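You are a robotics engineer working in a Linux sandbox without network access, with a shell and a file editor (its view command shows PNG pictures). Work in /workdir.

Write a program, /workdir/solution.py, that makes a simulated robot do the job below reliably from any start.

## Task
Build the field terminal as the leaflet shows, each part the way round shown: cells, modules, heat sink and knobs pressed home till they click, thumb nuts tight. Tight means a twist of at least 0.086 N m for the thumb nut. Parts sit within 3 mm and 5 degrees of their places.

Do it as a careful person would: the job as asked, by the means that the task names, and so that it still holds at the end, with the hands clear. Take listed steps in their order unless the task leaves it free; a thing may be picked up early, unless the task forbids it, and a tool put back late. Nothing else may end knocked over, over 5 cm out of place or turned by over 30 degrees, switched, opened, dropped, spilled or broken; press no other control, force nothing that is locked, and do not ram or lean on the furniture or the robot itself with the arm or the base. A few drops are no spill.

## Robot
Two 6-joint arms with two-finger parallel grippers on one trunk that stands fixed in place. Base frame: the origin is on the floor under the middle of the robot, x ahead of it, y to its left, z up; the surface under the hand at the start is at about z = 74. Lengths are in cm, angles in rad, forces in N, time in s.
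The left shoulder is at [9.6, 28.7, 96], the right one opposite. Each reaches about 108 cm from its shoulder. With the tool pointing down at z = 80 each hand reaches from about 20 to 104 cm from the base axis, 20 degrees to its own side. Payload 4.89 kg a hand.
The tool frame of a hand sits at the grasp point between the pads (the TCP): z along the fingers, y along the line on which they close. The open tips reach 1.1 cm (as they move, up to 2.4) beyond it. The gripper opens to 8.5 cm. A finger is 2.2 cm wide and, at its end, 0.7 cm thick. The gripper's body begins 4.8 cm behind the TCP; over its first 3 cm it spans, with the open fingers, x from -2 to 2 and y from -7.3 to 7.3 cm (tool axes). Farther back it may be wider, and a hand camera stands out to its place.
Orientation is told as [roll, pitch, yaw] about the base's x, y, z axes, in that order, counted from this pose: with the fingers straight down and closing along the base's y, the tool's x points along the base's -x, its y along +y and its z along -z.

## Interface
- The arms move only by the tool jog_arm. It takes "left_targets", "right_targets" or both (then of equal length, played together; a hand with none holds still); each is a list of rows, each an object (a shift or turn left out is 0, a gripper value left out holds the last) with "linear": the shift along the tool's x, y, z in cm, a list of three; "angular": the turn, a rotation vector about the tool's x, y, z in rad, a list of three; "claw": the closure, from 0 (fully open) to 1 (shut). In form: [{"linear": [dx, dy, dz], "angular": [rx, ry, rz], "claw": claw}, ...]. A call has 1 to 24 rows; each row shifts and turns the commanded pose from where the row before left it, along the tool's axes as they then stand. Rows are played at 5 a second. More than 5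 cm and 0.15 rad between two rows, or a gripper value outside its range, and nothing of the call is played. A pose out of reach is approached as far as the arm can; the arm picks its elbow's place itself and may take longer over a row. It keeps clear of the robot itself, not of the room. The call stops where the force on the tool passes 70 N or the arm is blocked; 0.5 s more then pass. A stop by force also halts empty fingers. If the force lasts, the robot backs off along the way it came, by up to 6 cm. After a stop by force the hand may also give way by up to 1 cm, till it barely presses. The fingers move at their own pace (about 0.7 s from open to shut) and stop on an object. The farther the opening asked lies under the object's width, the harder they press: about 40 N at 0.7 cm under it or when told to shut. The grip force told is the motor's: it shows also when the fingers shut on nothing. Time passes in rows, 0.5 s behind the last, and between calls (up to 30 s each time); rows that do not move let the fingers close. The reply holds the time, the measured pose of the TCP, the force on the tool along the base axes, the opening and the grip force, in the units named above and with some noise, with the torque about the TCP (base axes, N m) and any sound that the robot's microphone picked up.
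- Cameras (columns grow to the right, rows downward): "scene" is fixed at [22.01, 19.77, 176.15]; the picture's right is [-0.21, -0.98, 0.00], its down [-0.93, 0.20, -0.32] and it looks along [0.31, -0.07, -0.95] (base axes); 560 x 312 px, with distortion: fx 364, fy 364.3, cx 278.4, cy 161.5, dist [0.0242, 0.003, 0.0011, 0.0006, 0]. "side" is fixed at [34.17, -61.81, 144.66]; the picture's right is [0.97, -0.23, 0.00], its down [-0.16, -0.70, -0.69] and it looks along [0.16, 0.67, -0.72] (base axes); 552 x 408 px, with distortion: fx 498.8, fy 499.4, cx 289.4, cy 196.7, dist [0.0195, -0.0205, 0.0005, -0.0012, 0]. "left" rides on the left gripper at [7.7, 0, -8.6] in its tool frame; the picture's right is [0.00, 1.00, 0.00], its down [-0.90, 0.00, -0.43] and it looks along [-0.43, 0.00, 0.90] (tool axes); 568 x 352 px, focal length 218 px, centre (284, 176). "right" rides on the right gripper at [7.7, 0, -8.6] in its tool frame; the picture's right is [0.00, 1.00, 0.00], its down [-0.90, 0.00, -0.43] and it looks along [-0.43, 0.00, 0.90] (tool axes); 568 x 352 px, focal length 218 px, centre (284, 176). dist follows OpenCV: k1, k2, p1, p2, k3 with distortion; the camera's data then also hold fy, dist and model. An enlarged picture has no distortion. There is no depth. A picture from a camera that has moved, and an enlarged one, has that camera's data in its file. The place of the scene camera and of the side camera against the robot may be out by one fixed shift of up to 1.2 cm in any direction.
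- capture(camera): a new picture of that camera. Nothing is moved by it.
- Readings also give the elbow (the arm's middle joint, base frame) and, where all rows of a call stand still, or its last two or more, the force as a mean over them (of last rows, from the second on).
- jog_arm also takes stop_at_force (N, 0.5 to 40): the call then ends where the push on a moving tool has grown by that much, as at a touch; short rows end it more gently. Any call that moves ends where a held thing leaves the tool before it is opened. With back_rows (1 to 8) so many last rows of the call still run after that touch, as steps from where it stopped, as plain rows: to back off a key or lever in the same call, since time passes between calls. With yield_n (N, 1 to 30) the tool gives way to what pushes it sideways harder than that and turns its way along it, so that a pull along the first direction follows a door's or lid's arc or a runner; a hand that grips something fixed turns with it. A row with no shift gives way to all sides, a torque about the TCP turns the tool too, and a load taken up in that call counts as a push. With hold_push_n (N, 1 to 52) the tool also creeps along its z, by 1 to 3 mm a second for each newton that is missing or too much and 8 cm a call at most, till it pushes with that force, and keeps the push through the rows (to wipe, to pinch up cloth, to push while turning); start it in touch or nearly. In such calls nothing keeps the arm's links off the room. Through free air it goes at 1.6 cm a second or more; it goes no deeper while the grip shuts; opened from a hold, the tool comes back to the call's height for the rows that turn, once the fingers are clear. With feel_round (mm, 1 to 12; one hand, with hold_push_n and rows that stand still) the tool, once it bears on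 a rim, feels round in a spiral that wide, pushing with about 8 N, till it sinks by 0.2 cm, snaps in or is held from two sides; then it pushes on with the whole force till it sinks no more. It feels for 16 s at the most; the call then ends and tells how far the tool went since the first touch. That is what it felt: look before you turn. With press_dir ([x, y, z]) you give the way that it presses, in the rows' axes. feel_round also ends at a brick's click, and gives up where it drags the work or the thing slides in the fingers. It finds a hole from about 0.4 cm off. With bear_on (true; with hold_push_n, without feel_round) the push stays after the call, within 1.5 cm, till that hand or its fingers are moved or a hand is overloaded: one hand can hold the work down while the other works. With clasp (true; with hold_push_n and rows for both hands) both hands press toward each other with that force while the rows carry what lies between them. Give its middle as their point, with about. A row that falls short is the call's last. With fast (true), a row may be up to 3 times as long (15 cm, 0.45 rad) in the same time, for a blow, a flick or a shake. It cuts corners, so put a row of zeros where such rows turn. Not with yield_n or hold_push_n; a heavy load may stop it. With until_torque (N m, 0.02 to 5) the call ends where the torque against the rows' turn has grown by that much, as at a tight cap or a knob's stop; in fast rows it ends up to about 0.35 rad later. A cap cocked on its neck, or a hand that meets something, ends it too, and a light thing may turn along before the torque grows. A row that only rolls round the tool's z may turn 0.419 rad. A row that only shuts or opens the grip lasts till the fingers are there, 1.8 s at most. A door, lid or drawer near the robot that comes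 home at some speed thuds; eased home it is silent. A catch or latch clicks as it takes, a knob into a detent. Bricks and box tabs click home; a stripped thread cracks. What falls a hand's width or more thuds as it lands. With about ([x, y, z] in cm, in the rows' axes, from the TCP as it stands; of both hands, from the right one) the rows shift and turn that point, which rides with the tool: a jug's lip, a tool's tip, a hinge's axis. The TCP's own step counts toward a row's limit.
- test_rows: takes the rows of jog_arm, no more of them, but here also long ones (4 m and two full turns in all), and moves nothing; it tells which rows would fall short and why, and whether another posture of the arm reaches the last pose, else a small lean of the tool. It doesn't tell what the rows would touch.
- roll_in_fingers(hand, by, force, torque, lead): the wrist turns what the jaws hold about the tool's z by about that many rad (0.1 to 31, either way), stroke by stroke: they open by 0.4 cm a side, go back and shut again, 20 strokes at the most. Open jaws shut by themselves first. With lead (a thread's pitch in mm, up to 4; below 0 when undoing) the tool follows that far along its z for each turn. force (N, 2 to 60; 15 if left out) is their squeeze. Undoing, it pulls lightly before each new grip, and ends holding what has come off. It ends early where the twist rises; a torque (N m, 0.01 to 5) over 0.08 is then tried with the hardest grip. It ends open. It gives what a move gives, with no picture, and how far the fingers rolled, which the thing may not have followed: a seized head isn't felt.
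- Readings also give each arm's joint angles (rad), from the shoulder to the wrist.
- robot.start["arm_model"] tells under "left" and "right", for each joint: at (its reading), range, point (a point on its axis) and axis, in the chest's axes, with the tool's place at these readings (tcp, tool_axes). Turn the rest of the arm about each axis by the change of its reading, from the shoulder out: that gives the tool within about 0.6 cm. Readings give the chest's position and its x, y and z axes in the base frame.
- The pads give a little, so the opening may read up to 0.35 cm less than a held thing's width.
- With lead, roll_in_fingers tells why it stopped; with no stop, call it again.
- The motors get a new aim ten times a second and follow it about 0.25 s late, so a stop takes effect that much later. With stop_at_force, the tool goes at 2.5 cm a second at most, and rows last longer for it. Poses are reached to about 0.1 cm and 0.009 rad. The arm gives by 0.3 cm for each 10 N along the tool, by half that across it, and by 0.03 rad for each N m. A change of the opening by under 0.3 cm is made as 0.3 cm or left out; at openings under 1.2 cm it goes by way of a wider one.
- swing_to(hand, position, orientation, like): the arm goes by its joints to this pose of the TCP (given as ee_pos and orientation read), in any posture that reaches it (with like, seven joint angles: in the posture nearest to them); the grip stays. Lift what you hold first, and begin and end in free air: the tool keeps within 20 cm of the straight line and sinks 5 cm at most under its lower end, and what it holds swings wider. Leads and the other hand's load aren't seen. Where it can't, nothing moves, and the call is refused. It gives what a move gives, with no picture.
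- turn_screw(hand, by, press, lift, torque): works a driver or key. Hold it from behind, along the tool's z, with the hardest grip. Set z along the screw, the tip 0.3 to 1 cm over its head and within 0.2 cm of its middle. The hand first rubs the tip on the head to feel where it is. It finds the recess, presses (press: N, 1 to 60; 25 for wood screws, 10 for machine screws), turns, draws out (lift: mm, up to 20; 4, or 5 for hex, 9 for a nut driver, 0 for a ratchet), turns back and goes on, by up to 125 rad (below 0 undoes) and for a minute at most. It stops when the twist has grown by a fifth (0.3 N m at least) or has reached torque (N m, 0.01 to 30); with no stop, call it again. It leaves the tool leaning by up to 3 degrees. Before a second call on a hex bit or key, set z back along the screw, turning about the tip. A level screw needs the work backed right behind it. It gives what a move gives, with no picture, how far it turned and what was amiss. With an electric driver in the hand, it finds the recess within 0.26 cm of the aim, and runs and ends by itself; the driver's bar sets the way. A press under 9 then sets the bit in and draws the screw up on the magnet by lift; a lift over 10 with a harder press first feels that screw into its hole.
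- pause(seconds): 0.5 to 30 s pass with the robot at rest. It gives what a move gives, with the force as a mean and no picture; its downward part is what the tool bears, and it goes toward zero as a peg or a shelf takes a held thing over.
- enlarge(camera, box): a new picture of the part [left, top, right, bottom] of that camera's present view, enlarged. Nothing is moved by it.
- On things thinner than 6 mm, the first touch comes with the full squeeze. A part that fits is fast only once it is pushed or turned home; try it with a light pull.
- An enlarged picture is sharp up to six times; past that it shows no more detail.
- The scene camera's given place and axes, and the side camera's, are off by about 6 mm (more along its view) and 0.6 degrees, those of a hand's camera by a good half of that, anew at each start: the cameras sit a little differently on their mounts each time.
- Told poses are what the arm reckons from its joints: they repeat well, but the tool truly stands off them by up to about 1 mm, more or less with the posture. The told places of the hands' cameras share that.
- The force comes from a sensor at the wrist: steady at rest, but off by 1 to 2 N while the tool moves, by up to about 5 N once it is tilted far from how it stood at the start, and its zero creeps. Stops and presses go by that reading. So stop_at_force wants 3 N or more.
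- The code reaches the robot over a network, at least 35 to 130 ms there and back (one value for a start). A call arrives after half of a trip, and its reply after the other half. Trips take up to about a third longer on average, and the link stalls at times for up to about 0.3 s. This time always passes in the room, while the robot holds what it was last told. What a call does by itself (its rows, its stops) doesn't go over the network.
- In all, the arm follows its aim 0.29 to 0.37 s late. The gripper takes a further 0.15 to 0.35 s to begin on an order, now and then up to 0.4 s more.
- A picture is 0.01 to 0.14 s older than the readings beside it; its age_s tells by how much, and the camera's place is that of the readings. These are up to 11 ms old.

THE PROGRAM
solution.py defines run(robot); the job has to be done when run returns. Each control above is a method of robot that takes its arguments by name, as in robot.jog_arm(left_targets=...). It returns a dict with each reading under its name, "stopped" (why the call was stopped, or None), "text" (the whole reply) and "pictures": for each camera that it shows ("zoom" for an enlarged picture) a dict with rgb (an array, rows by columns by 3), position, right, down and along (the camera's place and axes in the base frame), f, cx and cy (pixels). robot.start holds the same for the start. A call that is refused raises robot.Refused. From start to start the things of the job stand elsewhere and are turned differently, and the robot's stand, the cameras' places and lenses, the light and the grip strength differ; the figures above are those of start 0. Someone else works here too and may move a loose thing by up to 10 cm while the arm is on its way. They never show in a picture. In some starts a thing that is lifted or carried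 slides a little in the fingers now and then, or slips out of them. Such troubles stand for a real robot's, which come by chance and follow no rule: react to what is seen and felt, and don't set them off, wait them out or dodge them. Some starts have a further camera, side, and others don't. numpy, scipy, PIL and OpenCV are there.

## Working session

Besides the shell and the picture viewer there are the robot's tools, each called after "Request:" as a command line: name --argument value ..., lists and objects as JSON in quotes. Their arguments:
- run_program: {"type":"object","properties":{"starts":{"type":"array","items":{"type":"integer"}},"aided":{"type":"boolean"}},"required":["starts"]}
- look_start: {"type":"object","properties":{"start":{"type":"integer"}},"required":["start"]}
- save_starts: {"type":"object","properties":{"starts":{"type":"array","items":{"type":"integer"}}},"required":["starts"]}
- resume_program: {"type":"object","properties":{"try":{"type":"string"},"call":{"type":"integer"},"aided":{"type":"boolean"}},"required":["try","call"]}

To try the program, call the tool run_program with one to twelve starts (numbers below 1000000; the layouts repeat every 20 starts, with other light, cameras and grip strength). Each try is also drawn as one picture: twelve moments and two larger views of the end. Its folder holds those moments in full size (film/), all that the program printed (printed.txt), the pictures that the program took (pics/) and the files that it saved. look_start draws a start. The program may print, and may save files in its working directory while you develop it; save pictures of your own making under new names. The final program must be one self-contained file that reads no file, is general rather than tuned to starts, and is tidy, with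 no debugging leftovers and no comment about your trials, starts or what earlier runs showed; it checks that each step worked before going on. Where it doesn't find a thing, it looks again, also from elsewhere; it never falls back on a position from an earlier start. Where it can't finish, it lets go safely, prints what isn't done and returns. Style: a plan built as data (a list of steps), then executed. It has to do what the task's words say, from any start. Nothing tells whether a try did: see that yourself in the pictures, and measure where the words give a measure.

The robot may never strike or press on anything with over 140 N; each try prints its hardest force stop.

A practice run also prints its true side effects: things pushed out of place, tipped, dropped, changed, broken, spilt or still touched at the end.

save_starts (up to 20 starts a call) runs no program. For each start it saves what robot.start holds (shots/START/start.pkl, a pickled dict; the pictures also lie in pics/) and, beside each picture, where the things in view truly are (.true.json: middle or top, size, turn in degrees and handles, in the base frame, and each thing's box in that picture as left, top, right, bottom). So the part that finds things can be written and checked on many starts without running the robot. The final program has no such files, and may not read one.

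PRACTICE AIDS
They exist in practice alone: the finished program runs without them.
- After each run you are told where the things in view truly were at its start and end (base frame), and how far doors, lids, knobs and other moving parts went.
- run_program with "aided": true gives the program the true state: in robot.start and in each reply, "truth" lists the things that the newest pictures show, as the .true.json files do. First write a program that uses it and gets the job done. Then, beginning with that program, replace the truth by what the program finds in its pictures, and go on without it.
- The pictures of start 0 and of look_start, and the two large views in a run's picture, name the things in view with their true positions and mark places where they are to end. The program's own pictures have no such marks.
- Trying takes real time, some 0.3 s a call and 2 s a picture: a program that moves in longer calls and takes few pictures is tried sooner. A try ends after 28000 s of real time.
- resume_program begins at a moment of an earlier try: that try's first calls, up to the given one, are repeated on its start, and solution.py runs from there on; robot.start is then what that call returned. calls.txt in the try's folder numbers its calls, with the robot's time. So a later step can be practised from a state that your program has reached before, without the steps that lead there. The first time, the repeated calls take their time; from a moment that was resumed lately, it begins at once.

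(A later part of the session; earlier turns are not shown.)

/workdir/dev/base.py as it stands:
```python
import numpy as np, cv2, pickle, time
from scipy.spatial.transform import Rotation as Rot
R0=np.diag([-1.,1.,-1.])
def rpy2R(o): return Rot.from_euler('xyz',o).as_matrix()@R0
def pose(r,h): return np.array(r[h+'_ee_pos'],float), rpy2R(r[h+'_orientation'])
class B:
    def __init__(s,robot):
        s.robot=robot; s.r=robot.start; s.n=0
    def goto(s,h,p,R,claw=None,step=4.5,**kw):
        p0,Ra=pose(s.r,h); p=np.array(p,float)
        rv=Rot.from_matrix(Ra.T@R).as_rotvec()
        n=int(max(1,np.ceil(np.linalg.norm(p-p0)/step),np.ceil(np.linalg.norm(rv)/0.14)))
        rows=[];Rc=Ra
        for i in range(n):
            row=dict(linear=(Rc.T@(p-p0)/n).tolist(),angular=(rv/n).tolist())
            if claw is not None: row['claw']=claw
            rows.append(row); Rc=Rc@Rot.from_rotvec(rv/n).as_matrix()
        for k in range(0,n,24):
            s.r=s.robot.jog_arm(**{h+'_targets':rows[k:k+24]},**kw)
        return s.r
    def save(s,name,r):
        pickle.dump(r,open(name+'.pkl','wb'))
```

Request:
run_program --starts '[0]' --aided true

```text
start 0: the program ran to its end; ended at 6 s after 12 calls; force stops 0; side effects: none; picture: runs/002_start0/film.png
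truly, at the start (base frame, cm): terminal case middle [58.5, 5.5, 76.6], turned -90.0 degrees; round speaker middle [46.9, -14.9, 74.6], turned -105.0 degrees; keyboard unit middle [61.6, -11.0, 74.5], turned -99.0 degrees; display unit middle [40.6, -5.3, 74.4], turned -166.0 degrees; face plate middle [60.7, 26.3, 75.5], turned -87.0 degrees; battery cell middle [52.9, -8.2, 74.9], turned -75.0 degrees; battery cell middle [41.6, 15.0, 74.9], turned 43.0 degrees; processor module middle [74.0, -7.7, 74.5], turned -110.0 degrees; heat sink middle [70.8, -25.4, 74.6], turned 144.0 degrees; radio module middle [74.1, -19.2, 74.5], turned -80.0 degrees; thumb nut middle [82.2, 31.1, 74.5], turned 59.0 degrees; thumb nut middle [43.6, 25.9, 74.5], turned -79.0 degrees; thumb nut middle [65.2, 43.3, 74.5], turned -82.0 degrees; thumb nut middle [71.3, 2.2, 74.5], turned -48.0 degrees; encoder knob middle [71.8, -1.8, 74.7], turned 62.0 degrees; encoder knob middle [72.5, 12.8, 74.7], turned -3.0 degrees
truly, at the end (base frame, cm): terminal case middle [58.5, 5.5, 76.6], turned -90.0 degrees; round speaker middle [46.9, -14.9, 74.6], turned -105.0 degrees; keyboard unit middle [61.6, -11.0, 74.5], turned -99.0 degrees; display unit middle [40.6, -5.3, 74.4], turned -166.0 degrees; face plate middle [60.7, 26.3, 75.5], turned -87.0 degrees; battery cell middle [52.9, -8.2, 74.9], turned -75.0 degrees; battery cell middle [41.6, 15.0, 74.9], turned 43.0 degrees; processor module middle [74.0, -7.7, 74.5], turned -110.0 degrees; heat sink middle [70.8, -25.4, 74.6], turned 144.0 degrees; radio module middle [74.1, -19.2, 74.5], turned -80.0 degrees; thumb nut middle [82.2, 31.1, 74.5], turned 59.0 degrees; thumb nut middle [43.6, 25.9, 74.5], turned -79.0 degrees; thumb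 nut middle [65.2, 43.3, 74.5], turned -82.0 degrees; thumb nut middle [71.3, 2.2, 74.5], turned -48.0 degrees; encoder knob middle [71.8, -1.8, 74.7], turned 62.0 degrees; encoder knob middle [72.5, 12.8, 74.7], turned -3.0 degrees
, 1.0, 0.0], [0.0, 0.0, 1.0]] 2.345646619796753
taken ['stopped', 'text', 'taken', 'truth', 'pictures'] 3.2082808017730713
1.00 times; it has an f, cx and cy of its own {'position': array([ 63.85,   2.97, 105.42]), 'right': array([ 2.2e-03,  1.0e+00, -2.0e-04]), 'down': array([ 0.6984, -0.0014,  0.7157]), 'along': array([ 0.7157, -0.0018, -0.6984]), 'f': 218.2, 'cx': 284.0, 'cy': 176.0, 'age_s': 0.041, 'rgb': (352, 568, 3)} 3.872267246246338
3.52 times; it has an f, cx and cy of its own {'position': array([ 63.85,   2.97, 105.42]), 'right': array([ 2.4e-03,  1.0e+00, -1.0e-04]), 'down': array([ 0.6984, -0.0016,  0.7157]), 'along': array([ 0.7157, -0.0018, -0.6984]), 'f': 768.1, 'cx': 544.5, 'cy': 408.3, 'age_s': 0.024, 'rgb': (352, 568, 3)} 4.423254489898682
3.52 times; it has an f, cx and cy of its own {'position': array([ 63.85,   2.97, 105.42]), 'right': array([2.5e-03, 1.0e+00, 1.0e-04]), 'down': array([ 0.6983, -0.0018,  0.7158]), 'along': array([ 0.7158, -0.0018, -0.6983]), 'f': 768.1, 'cx': 16.5, 'cy': 408.3, 'age_s': 0.018, 'rgb': (352, 568, 3)} 5.011886835098267
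3.52 times; it has an f, cx and cy of its own {'position': array([ 63.84,   2.97, 105.42]), 'right': array([2.5e-03, 1.0e+00, 1.0e-04]), 'down': array([ 0.6983, -0.0018,  0.7158]), 'along': array([ 0.7158, -0.0018, -0.6983]), 'f': 768.1, 'cx': 544.5, 'cy': 126.7, 'age_s': 0.034, 'rgb': (352, 568, 3)} 5.55836033821106
3.52 times; it has an f, cx and cy of its own {'position': array([ 63.84,   2.97, 105.41]), 'right': array([2.6e-03, 1.0e+00, 1.0e-04]), 'down': array([ 0.6983, -0.0018,  0.7158]), 'along': array([ 0.7158, -0.0018, -0.6983]), 'f': 768.1, 'cx': 16.5, 'cy': 126.7, 'age_s': 0.038, 'rgb': (352, 568, 3)} 6.107954740524292
time_s: 5.6
left_ee_pos: [55.01, 44.98, 104.98]
left_orientation: [0.0, 0.0, 0.002]
left_ft_force: [0.2, 0.8, 1.0]
left_moment: [-0.11, 0.03, -0.01]
left_grip_width: 8.52
left_gripper_force: 0.0
left_joint angles: [-0.337, -0.021, 0.0, 1.831, 1.81, 1.571, -0.335]
left_elbow: [5.38, 41.1, 138.51]
right_ee_pos: [58.43, 5.5, 92.11]
right_orientation: [-0.002, 0.441, 0.002]
right_ft_force: [-0.3, -0.6, 1.0]
right_moment: [0.06, -0.09, -0.06]
right_grip_width: 8.52
right_gripper_force: 0.1
right_joint angles: [0.476, 0.785, 0.0, 0.995, 1.382, 1.375, 0.435]
right_elbow: [32.39, -27.6, 126.0]
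right joints allow a turn about the tool's z of: [2.618, -3.491]
chest position: [-0.0, 0.0, 96.0]
chest axes: [[1.0, 0.0, 0.0], [0.0, 1.0, 0.0], [0.0, 0.0, 1.0]] 7.258028745651245
```

```bash
cd /workdir; ls runs/002_start0 runs/002_start0/*/; cat runs/002_start0/calls.txt; head -c 2500 runs/002_start0/printed.txt
```

```text
runs/002_start0:
calls.txt
case.pkl
case1.pkl
film
film.png
leaf.pkl
leaf0.pkl
leaf1.pkl
leaf2.pkl
leaf3.pkl
leaf4.pkl
pics
printed.txt
sc.pkl
solution.py

runs/002_start0/film/:
00_0s.png
01_0s.png
02_0s.png
03_6s.png
04_6s.png
05_6s.png
06_6s.png
07_6s.png
08_6s.png
09_6s.png
10_6s.png
11_6s.png

runs/002_start0/pics/:
000_left.json
000_left.png
000_right.json
000_right.png
000_scene.json
000_scene.png
000_side.json
000_side.png
003_right.json
003_right.png
004_zoom.json
004_zoom.png
005_zoom.json
005_zoom.png
006_zoom.json
006_zoom.png
007_zoom.json
007_zoom.png
008_zoom.json
008_zoom.png
011_right.json
011_right.png
012_zoom.json
012_zoom.png
013_zoom.json
013_zoom.png
1 1.4 s jog_arm
2 3.3 s jog_arm
3 3.4 s capture
4 3.4 s enlarge
5 3.5 s enlarge
6 3.5 s enlarge
7 3.6 s enlarge
8 3.7 s enlarge
9 5.6 s jog_arm
10 5.6 s capture
11 5.7 s enlarge
12 5.7 s enlarge
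time_s: 1.4
left_ee_pos: [55.0, 44.97, 104.96]
left_orientation: [0.0, -0.004, 0.002]
left_ft_force: [0.2, 0.8, 0.3]
left_moment: [-0.11, 0.06, 0.01]
left_grip_width: 8.52
left_gripper_force: 0.0
left_joint angles: [-0.337, -0.023, 0.0, 1.833, 1.815, 1.569, -0.337]
left_elbow: [5.28, 41.0, 138.5]
right_ee_pos: [66.41, -14.74, 102.02]
right_orientation: [0.0, 0.002, 0.003]
right_ft_force: [0.0, 0.2, -0.2]
right_moment: [-0.02, 0.0, 0.01]
right_grip_width: 8.52
right_gripper_force: 0.2
right_joint angles: [0.22, 0.405, 0.0, 1.393, 1.798, 1.571, 0.218]
right_elbow: [22.2, -37.72, 135.08]
left joints allow a turn about the tool's z of: [2.618, -3.316]
chest position: [-0.01, 0.0, 96.0]
chest axes: [[1.0, 0.0001, 0.0], [-0.0001, 1.0, 0.0], [0.0, 0.0, 1.0]] ['stopped', 'text', 'time_s', 'left_ee_pos', 'left_orientation', 'left_ft_force', 'left_moment', 'left_grip_width', 'left_gripper_force', 'left_joint angles', 'left_elbow', 'right_ee_pos', 'right_orientation', 'right_ft_force', 'right_moment', 'right_grip_width', 'right_gripper_force', 'right_joint angles', 'right_elbow', "left joints allow a turn about the tool's z of", 'chest position', 'chest axes', 'truth', 'pictures'] [] 1.1755237579345703
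time_s: 3.3
left_ee_pos: [54.99, 45.0, 104.98]
left_orientation: [0.0, 0.0, 0.002]
left_ft_force: [0.3, 1.4, 0.7]
left_moment: [-0.2, 0.04, -0.01]
left_grip_width: 8.52
left_gripper_force: 0.1
left_joint angles: [-0.337, -0.021, 0.0, 1.831, 1.81, 1.571, -0.337]
left_elbow: [5.38, 41.1, 138.51]
right_ee_pos: [74.02, 2.96, 99.97]
right_orientation: [0.0, -0.353, -0.002]
right_ft_force: [-0.7, -1.0, 0.6]
right_moment: [0.14, -0.06, 0.09]
right_grip_width: 8.52
right_gripper_force: 0.1
right_joint angles: [0.466, 0.661, 0.0, 1.166, 2.145, 1.728, 0.443]
right_elbow: [29.0, -29.61, 129.51]
right joints allow a turn about the tool's z of: [2.618, -3.491]
chest position: [-0.0, 0.0, 96.0]
chest axes: [[1.0, 0.0001, 0.0], [-0.0001, 1.0, 0.0], [0.0, 0.0, 1.0]] 2.345646619796753
taken ['stopped', 'text', 'taken', 'truth', 'pictures'] 3.2082808017730713
1.00 times; it has an f, cx and cy of its own {'position': array([ 63.85,   2.97, 105.42]), 'right': array([ 2.2e-03,  1.0e+00, -2.0e-04]), 'down': array([ 0.6984, -0.0014,  0.7157]), 'along': array([ 0.7157, -0.0018, -0.6984]), 'f': 218.2, 'cx': 284.0, 'cy': 176.0, 'age_s': 0.041, 'rgb': (352, 568, 3)} 3.872267246246338
3.52 times; it has an f, cx and cy of its own {'position': array([ 63.85,   2.97, 105.42]), 'right': array([ 2.4
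```

```bash
cd /workdir/runs/002_start0/pics; python3 -c "
import cv2,numpy as np
L=lambda n:cv2.imread(n)
a=np.vstack([np.hstack([L('005_zoom.png'),L('006_zoom.png')]),np.hstack([L('007_zoom.png'),L('008_zoom.png')])])[::-1,::-1]
b=np.hstack([L('003_right.png')[::-1,::-1],L('011_right.png')[::-1,::-1]])
cv2.imwrite('/tmp/a.png',np.vstack([a,b]))
print(L('012_zoom.png').shape,L('013_zoom.png').shape)
"; cat 012_zoom.json
```

```text
(352, 568, 3) (312, 560, 3)
{"position": [55.21, 5.45, 103.22], "right": [-0.0021, 1.0, -0.0012], "down": [1.0, 0.0021, 0.0019], "along": [0.0019, -0.0012, -1.0], "f": 320.0, "cx": 284.0, "cy": 228.8, "age_s": 0.038}
```

View /tmp/a.png

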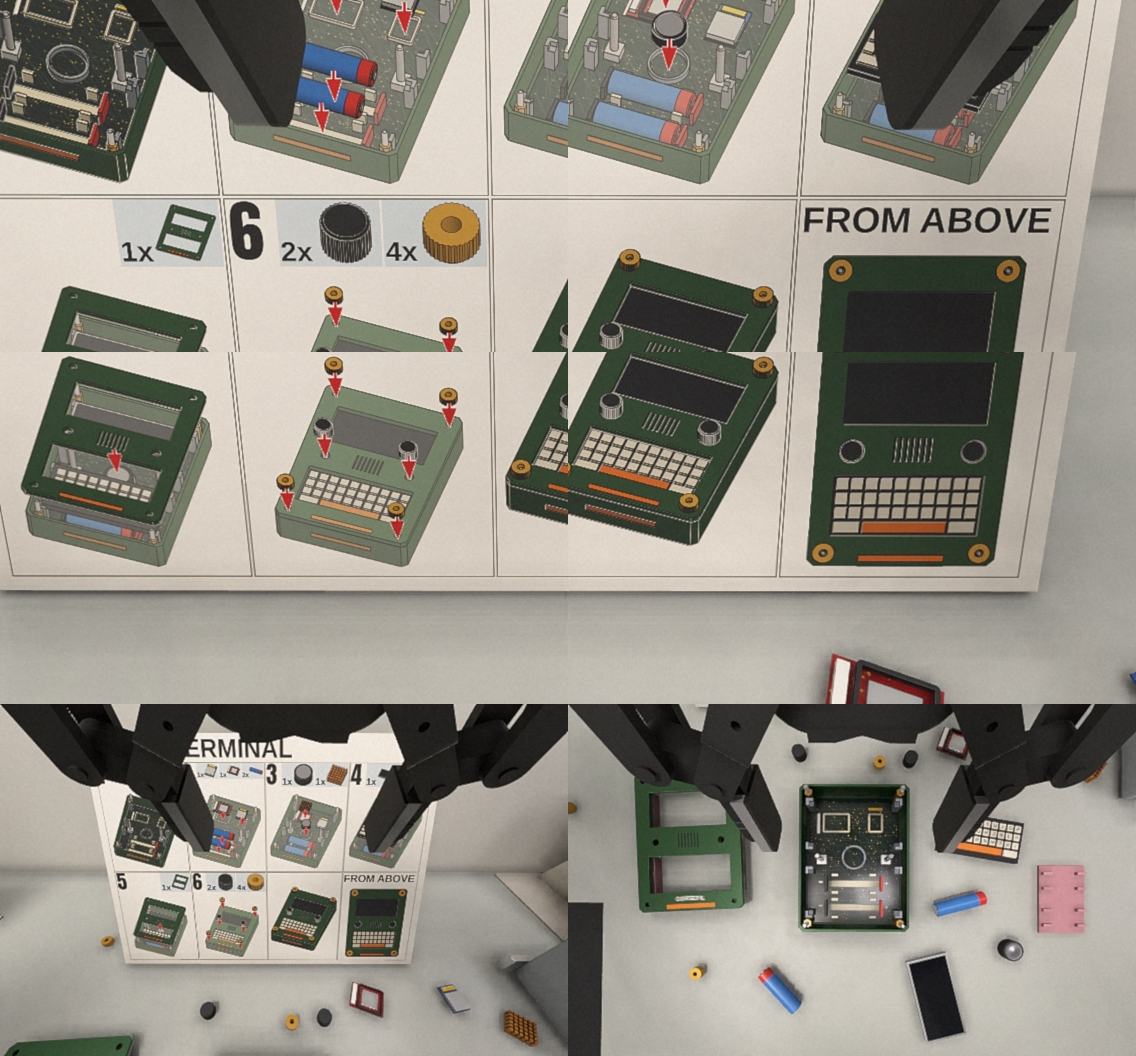

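```bash
cd /workdir; cat >> dev/base.py <<'E'
CAMP=np.array([7.7,0,-8.6])
def project(c,P):
    d=np.asarray(P,float)-c['position']; z=d@c['along']
    return np.stack([c['cx']+c['f']*(d@c['right'])/z, c['cy']+c['f']*(d@c['down'])/z],-1)
def zoom(b,h,P,half,name):
    c=b.robot.capture(camera=h)['pictures'][h] if getattr(b,'ck',None)!=(h,b.r['time_s']) else b.c
    b.c=c; b.ck=(h,b.r['time_s'])
    u,v=project(c,P); z=(np.array(P)-c['position'])@c['along']; hh=half*c['f']/z; hw=hh*568/352
    box=[max(0,u-hw),max(0,v-hh),min(568,u+hw),min(352,v+hh)]
    r=b.robot.enlarge(camera=h,box=[int(round(x)) for x in box]); b.save(name,r); return r
def campose(P,dist,tilt,yaw,off=0.3):
    "tool pose so that P is at dist, seen tilt from vertical, off rad above the picture's middle"
    R=rpy2R([0,0.445-tilt-off,yaw])
    d=Rot.from_euler('z',yaw).as_matrix()@np.array([np.sin(tilt),0,-np.cos(tilt)])
    return np.array(P)-dist*d-R@CAMP,R
E
cat dev/base.py > solution.py; cat >> solution.py <<'E'
def run(robot):
    b=B(robot)
    r=b.goto('left',[55,55,105],rpy2R([0,0,0]))
    r=b.goto('right',[74,3,106],rpy2R([0,-0.95,0])); 
    r=robot.capture(camera='right'); b.save('leaf',r)
    k=0
    for v in (80,130):
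      for u in (150,210,270,330):
        r=robot.enlarge(camera='right',box=[u-15,v,u+95,v+68]); b.save(f'leaf{k}',r); k+=1
    C=np.array([58.5,5.5,75.5])
    for k,(tilt,yaw) in enumerate([(0,0),(0.7,0),(0.8,1.57),(0.8,-1.57)]):
        p,R=campose(C,24,tilt,yaw,0.1 if k==0 else 0.3); print(p)
        b.goto('right',p,R)
        for j,(dx,dy) in enumerate([(5.8,3),(5.8,-3),(0,3),(0,-3),(-5.8,3),(-5.8,-3)]):
            zoom(b,'right',C+[dx,dy,0.5],3.4,f'case{k}_{j}')
E
```

```text
(no output)
```

Request:
run_program --starts '[0]'

```text
start 0: the program ran to its end; ended at 19 s after 43 calls; force stops 0; side effects: none; picture: runs/003_start0/film.png
truly, at the start (base frame, cm): terminal case middle [58.5, 5.5, 76.6], turned -90.0 degrees; round speaker middle [46.9, -14.9, 74.6], turned -105.0 degrees; keyboard unit middle [61.6, -11.0, 74.5], turned -99.0 degrees; display unit middle [40.6, -5.3, 74.4], turned -166.0 degrees; face plate middle [60.7, 26.3, 75.5], turned -87.0 degrees; battery cell middle [52.9, -8.2, 74.9], turned -75.0 degrees; battery cell middle [41.6, 15.0, 74.9], turned 43.0 degrees; processor module middle [74.0, -7.7, 74.5], turned -110.0 degrees; heat sink middle [70.8, -25.4, 74.6], turned 144.0 degrees; radio module middle [74.1, -19.2, 74.5], turned -80.0 degrees; thumb nut middle [82.2, 31.1, 74.5], turned 59.0 degrees; thumb nut middle [43.6, 25.9, 74.5], turned -79.0 degrees; thumb nut middle [65.2, 43.3, 74.5], turned -82.0 degrees; thumb nut middle [71.3, 2.2, 74.5], turned -48.0 degrees; encoder knob middle [71.8, -1.8, 74.7], turned 62.0 degrees; encoder knob middle [72.5, 12.8, 74.7], turned -3.0 degrees
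truly, at the end (base frame, cm): terminal case middle [58.5, 5.5, 76.6], turned -90.0 degrees; round speaker middle [46.9, -14.9, 74.6], turned -105.0 degrees; keyboard unit middle [61.6, -11.0, 74.5], turned -99.0 degrees; display unit middle [40.6, -5.3, 74.4], turned -166.0 degrees; face plate middle [60.7, 26.3, 75.5], turned -87.0 degrees; battery cell middle [52.9, -8.2, 74.9], turned -75.0 degrees; battery cell middle [41.6, 15.0, 74.9], turned 43.0 degrees; processor module middle [74.0, -7.7, 74.5], turned -110.0 degrees; heat sink middle [70.8, -25.4, 74.6], turned 144.0 degrees; radio module middle [74.1, -19.2, 74.5], turned -80.0 degrees; thumb nut middle [82.2, 31.1, 74.5], turned 59.0 degrees; thumb nut middle [43.6, 25.9, 74.5], turned -79.0 degrees; thumb nut middle [65.2, 43.3, 74.5], turned -82.0 degrees; thumb nut middle [71.3, 2.2, 74.5], turned -48.0 degrees; encoder knob middle [71.8, -1.8, 74.7], turned 62.0 degrees; encoder knob middle [72.5, 12.8, 74.7], turned -3.0 degrees
[62.83778956  5.5        88.80263669]
[54.11472128  5.5        90.60453212]
[58.49532452 -0.37130578 90.09127502]
[58.49532452 11.37130578 90.09127502]
```

```bash
cd /workdir; cat > dev/sheet.py <<'E'
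import sys,pickle,cv2,numpy as np
def load(f):
    if f.endswith('.pkl'):
        r=pickle.load(open(f,'rb')); p=r['pictures'] if 'pictures' in r else {'a':r}
        return list(p.values())[0]['rgb'][:,:,::-1]
    return cv2.imread(f)
def sheet(ims,cols,out='/tmp/a.jpg',flip=True,scale=1):
    h=max(i.shape[0] for i in ims);w=max(i.shape[1] for i in ims);o=[]
    for i in ims:
        t=np.zeros((h,w,3),np.uint8); t[:i.shape[0],:i.shape[1]]=i[::-1,::-1] if flip else i; o.append(t)
    while len(o)%cols:o.append(o[0]*0)
    m=np.vstack([np.hstack(o[k:k+cols]) for k in range(0,len(o),cols)])
    if scale!=1:m=cv2.resize(m,None,fx=scale,fy=scale,interpolation=cv2.INTER_AREA if scale<1 else cv2.INTER_CUBIC)
    cv2.imwrite(out,m,[cv2.IMWRITE_JPEG_QUALITY,92] if out.endswith('jpg') else [])
if __name__=='__main__':
    sheet([load(f) for f in sys.argv[3:]],int(sys.argv[1]),scale=float(sys.argv[2]))
E
cd runs/003_start0; python3 ../../dev/sheet.py 3 1 leaf.pkl leaf7.pkl leaf6.pkl leaf5.pkl leaf4.pkl leaf3.pkl leaf2.pkl leaf1.pkl leaf0.pkl
```

```text
(no output)
```

View /tmp/a.jpg

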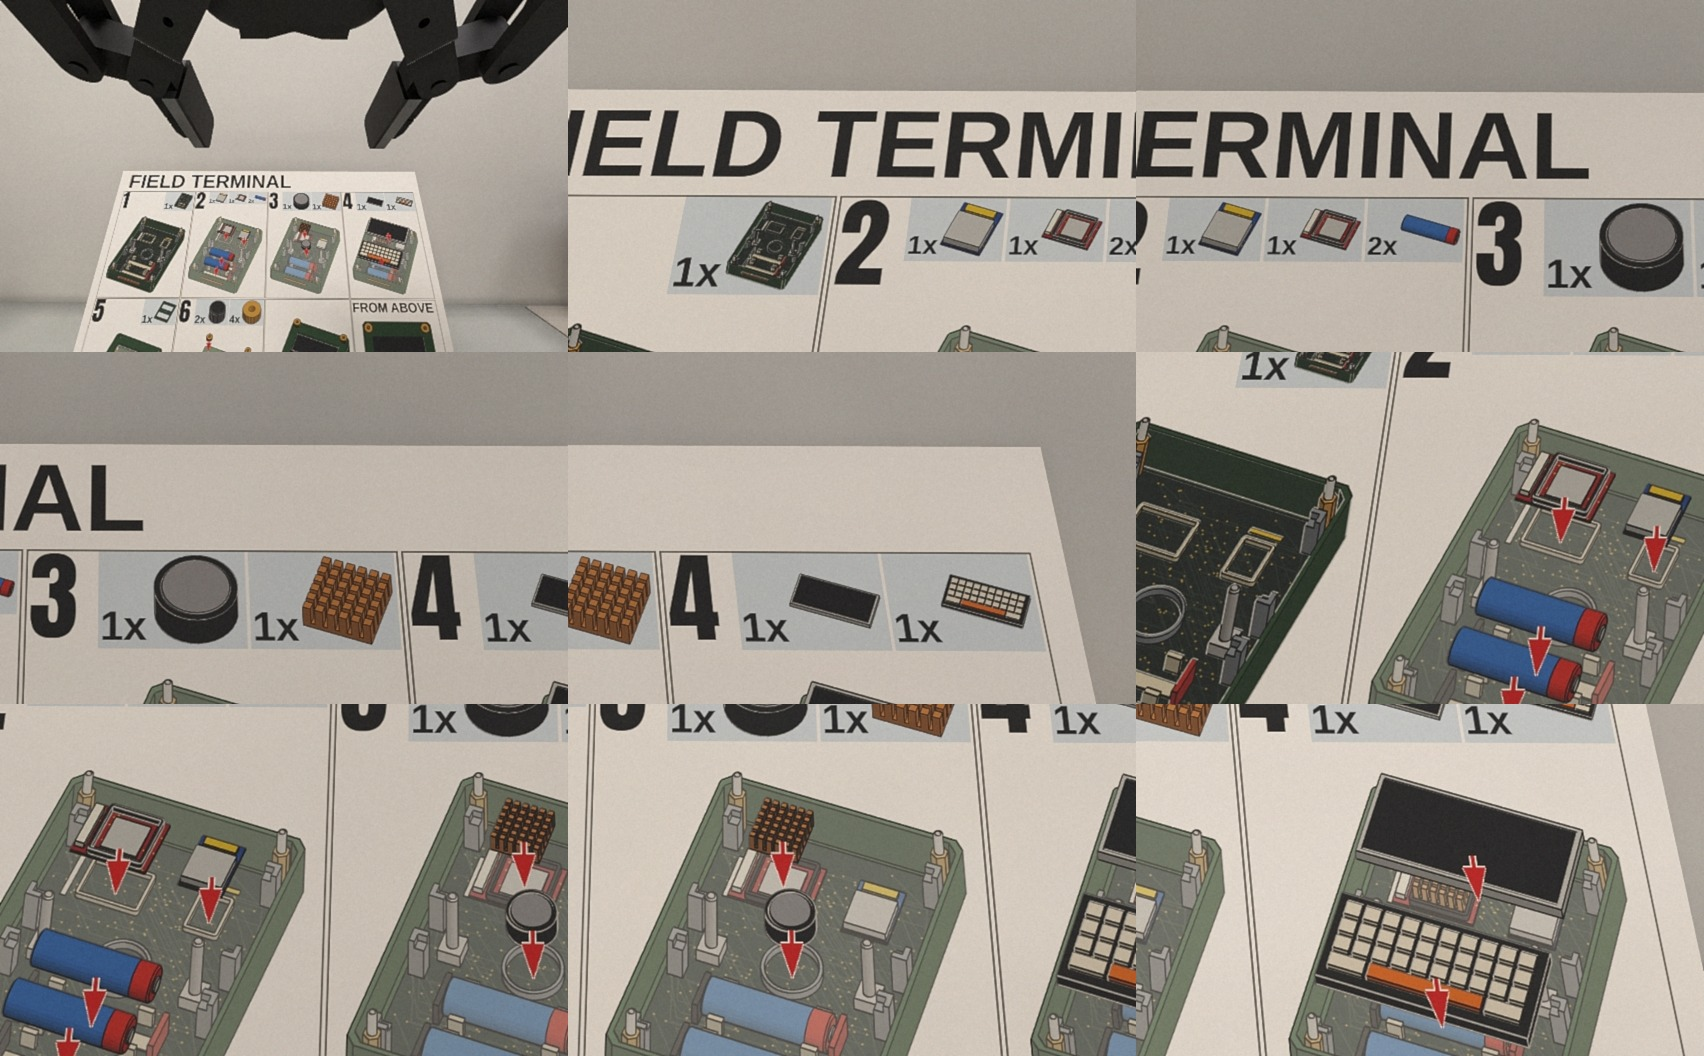

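```bash
cd /workdir/runs/003_start0; python3 ../../dev/sheet.py 2 1.2 case0_?.pkl; cp /tmp/a.jpg /tmp/b.jpg;  python3 ../../dev/sheet.py 3 1 case1_?.pkl case2_?.pkl
```

```text
(no output)
```

View /tmp/b.jpg

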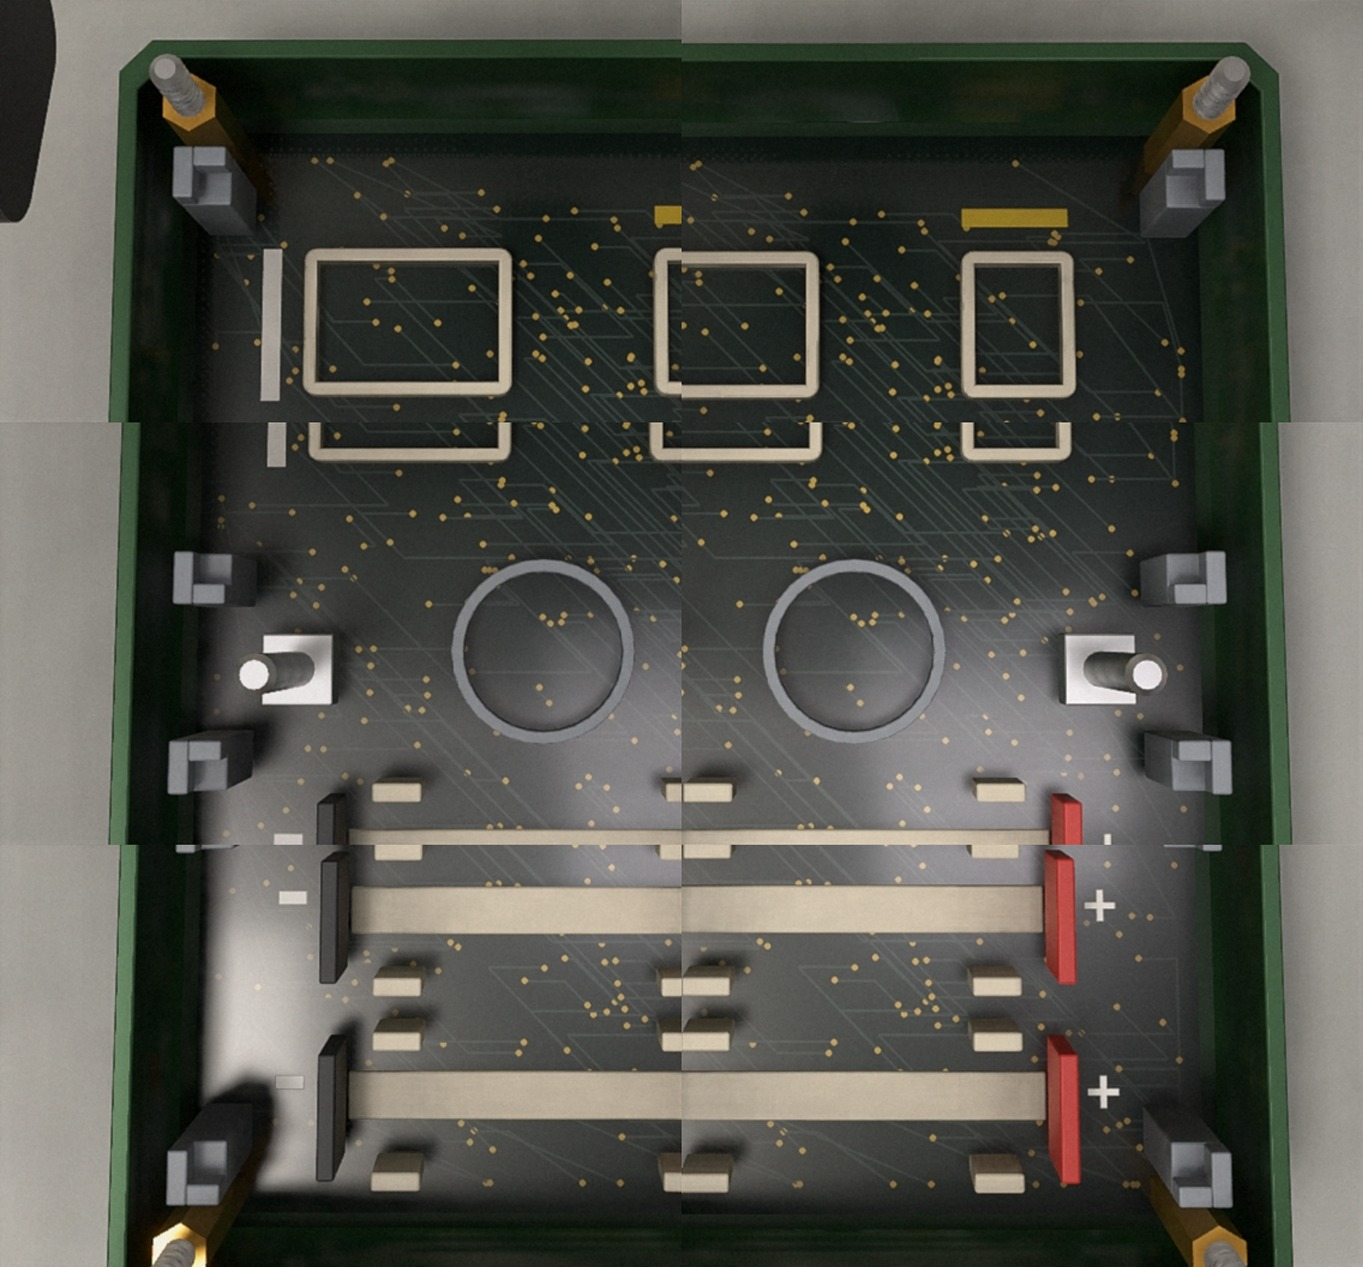

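View /tmp/a.jpg

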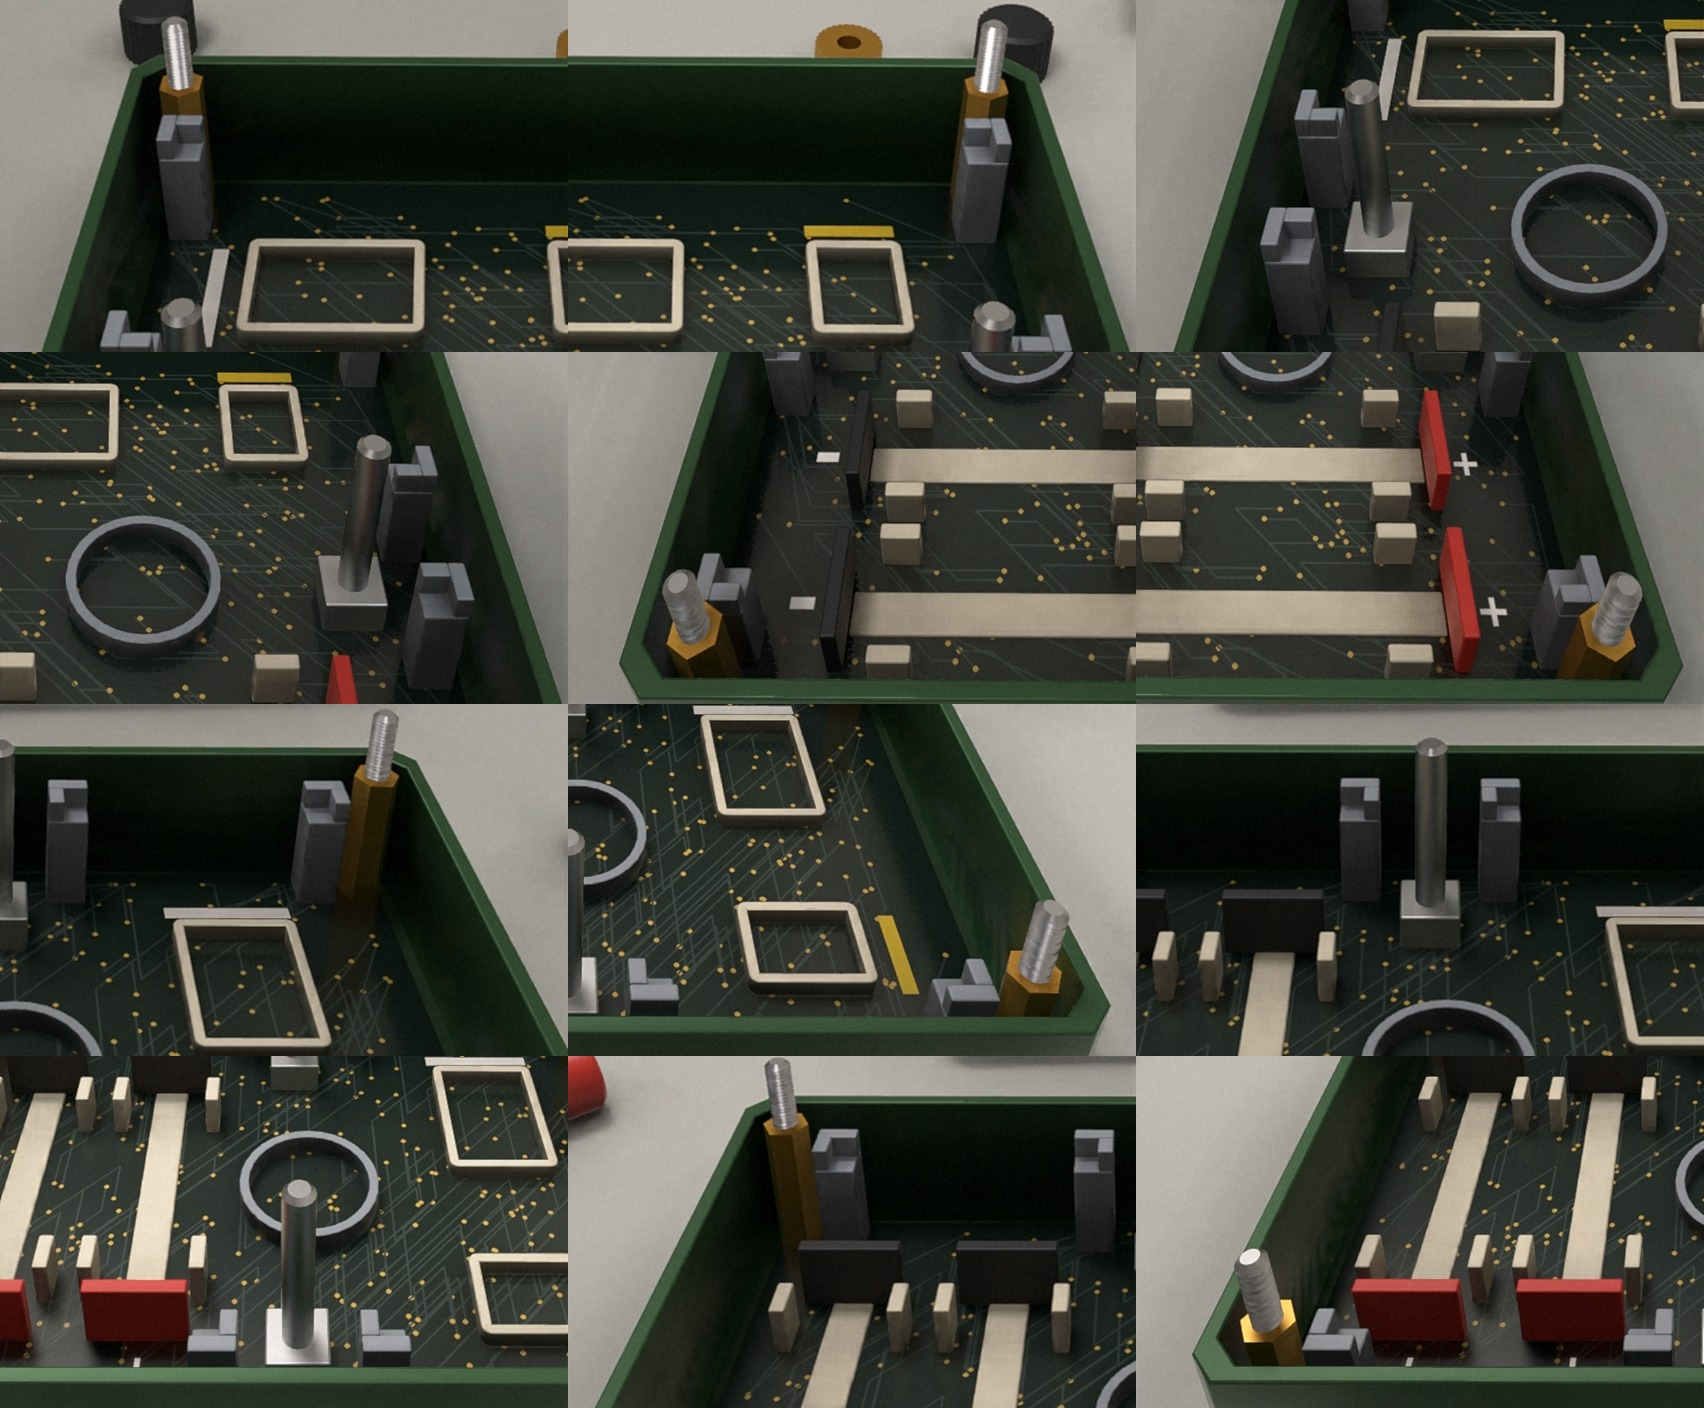

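```bash
cd /workdir; cat dev/base.py > solution.py; cat >> solution.py <<'E'
def run(robot):
    b=B(robot)
    T=robot.start['truth']; print(type(T))
    T=T['things'] if isinstance(T,dict) else T
    print(T[0])
    b.goto('left',[55,65,105],rpy2R([0,0,0]))
    seen=set()
    for t in T:
        n=t['name'].split()[0]; P=np.array(t['centre'])
        if n in seen or n=='terminal' or (n=='thumb' and P[1]>10): continue
        seen.add(n); half=max(t['size'][:2])/2+0.6
        if n=='face': half=7
        for k,(tilt,yaw) in enumerate([(0,0),(1.05,0),(1.05,1.57)]):
            p,R=campose(P,max(22,half*4.5) if k==0 else 30,tilt,yaw,0.15 if k==0 else 0.5)
            b.goto('right',p,R)
            zoom(b,'right',P,half if k==0 else half*0.8,f'{n}{k}')
E
```

```text
(no output)
```

Request:
run_program --starts '[0]' --aided true

```text
start 0: the program ran to its end; ended at 96 s after 91 calls; force stops 0; side effects: none; picture: runs/004_start0/film.png
truly, at the start (base frame, cm): terminal case middle [58.5, 5.5, 76.6], turned -90.0 degrees; round speaker middle [46.9, -14.9, 74.6], turned -105.0 degrees; keyboard unit middle [61.6, -11.0, 74.5], turned -99.0 degrees; display unit middle [40.6, -5.3, 74.4], turned -166.0 degrees; face plate middle [60.7, 26.3, 75.5], turned -87.0 degrees; battery cell middle [52.9, -8.2, 74.9], turned -75.0 degrees; battery cell middle [41.6, 15.0, 74.9], turned 43.0 degrees; processor module middle [74.0, -7.7, 74.5], turned -110.0 degrees; heat sink middle [70.8, -25.4, 74.6], turned 144.0 degrees; radio module middle [74.1, -19.2, 74.5], turned -80.0 degrees; thumb nut middle [82.2, 31.1, 74.5], turned 59.0 degrees; thumb nut middle [43.6, 25.9, 74.5], turned -79.0 degrees; thumb nut middle [65.2, 43.3, 74.5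], turned -82.0 degrees; thumb nut middle [71.3, 2.2, 74.5], turned -48.0 degrees; encoder knob middle [71.8, -1.8, 74.7], turned 62.0 degrees; encoder knob middle [72.5, 12.8, 74.7], turned -3.0 degrees
truly, at the end (base frame, cm): terminal case middle [58.5, 5.5, 76.6], turned -90.0 degrees; round speaker middle [46.9, -14.9, 74.6], turned -105.0 degrees; keyboard unit middle [61.6, -11.0, 74.5], turned -99.0 degrees; display unit middle [40.6, -5.3, 74.4], turned -166.0 degrees; face plate middle [60.7, 26.3, 75.5], turned -87.0 degrees; battery cell middle [52.9, -8.2, 74.9], turned -75.0 degrees; battery cell middle [41.6, 15.0, 74.9], turned 43.0 degrees; processor module middle [74.0, -7.7, 74.5], turned -110.0 degrees; heat sink middle [70.8, -25.4, 74.6], turned 144.0 degrees; radio module middle [74.1, -19.2, 74.5], turned -80.0 degrees; thumb nut middle [82.2, 31.1, 74.5], turned 59.0 degrees; thumb nut middle [43.6, 25.9, 74.5], turned -79.0 degrees; thumb nut middle [65.2, 43.3, 74.5], turned -82.0 degrees; thumb nut middle [71.3, 2.2, 74.5], turned -48.0 degrees; encoder knob middle [71.8, -1.8, 74.7], turned 62.0 degrees; encoder knob middle [72.5, 12.8, 74.7], turned -3.0 degrees
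<class 'list'>
{'name': 'terminal case', 'centre': [58.5, 5.5, 76.6], 'size': [13.1, 17.5, 5.1], 'yaw': -90.0, 'tilt': 0, 'foot_top_z': [74.0, 79.1]}
```

```bash
cd /workdir/runs/004_start0; python3 ../../dev/sheet.py 3 0.85 processor?.pkl radio?.pkl heat?.pkl round?.pkl battery?.pkl; cp /tmp/a.jpg /tmp/b.jpg;  python3 ../../dev/sheet.py 3 0.85 display?.pkl keyboard?.pkl face?.pkl thumb?.pkl encoder?.pkl
```

```text
(no output)
```

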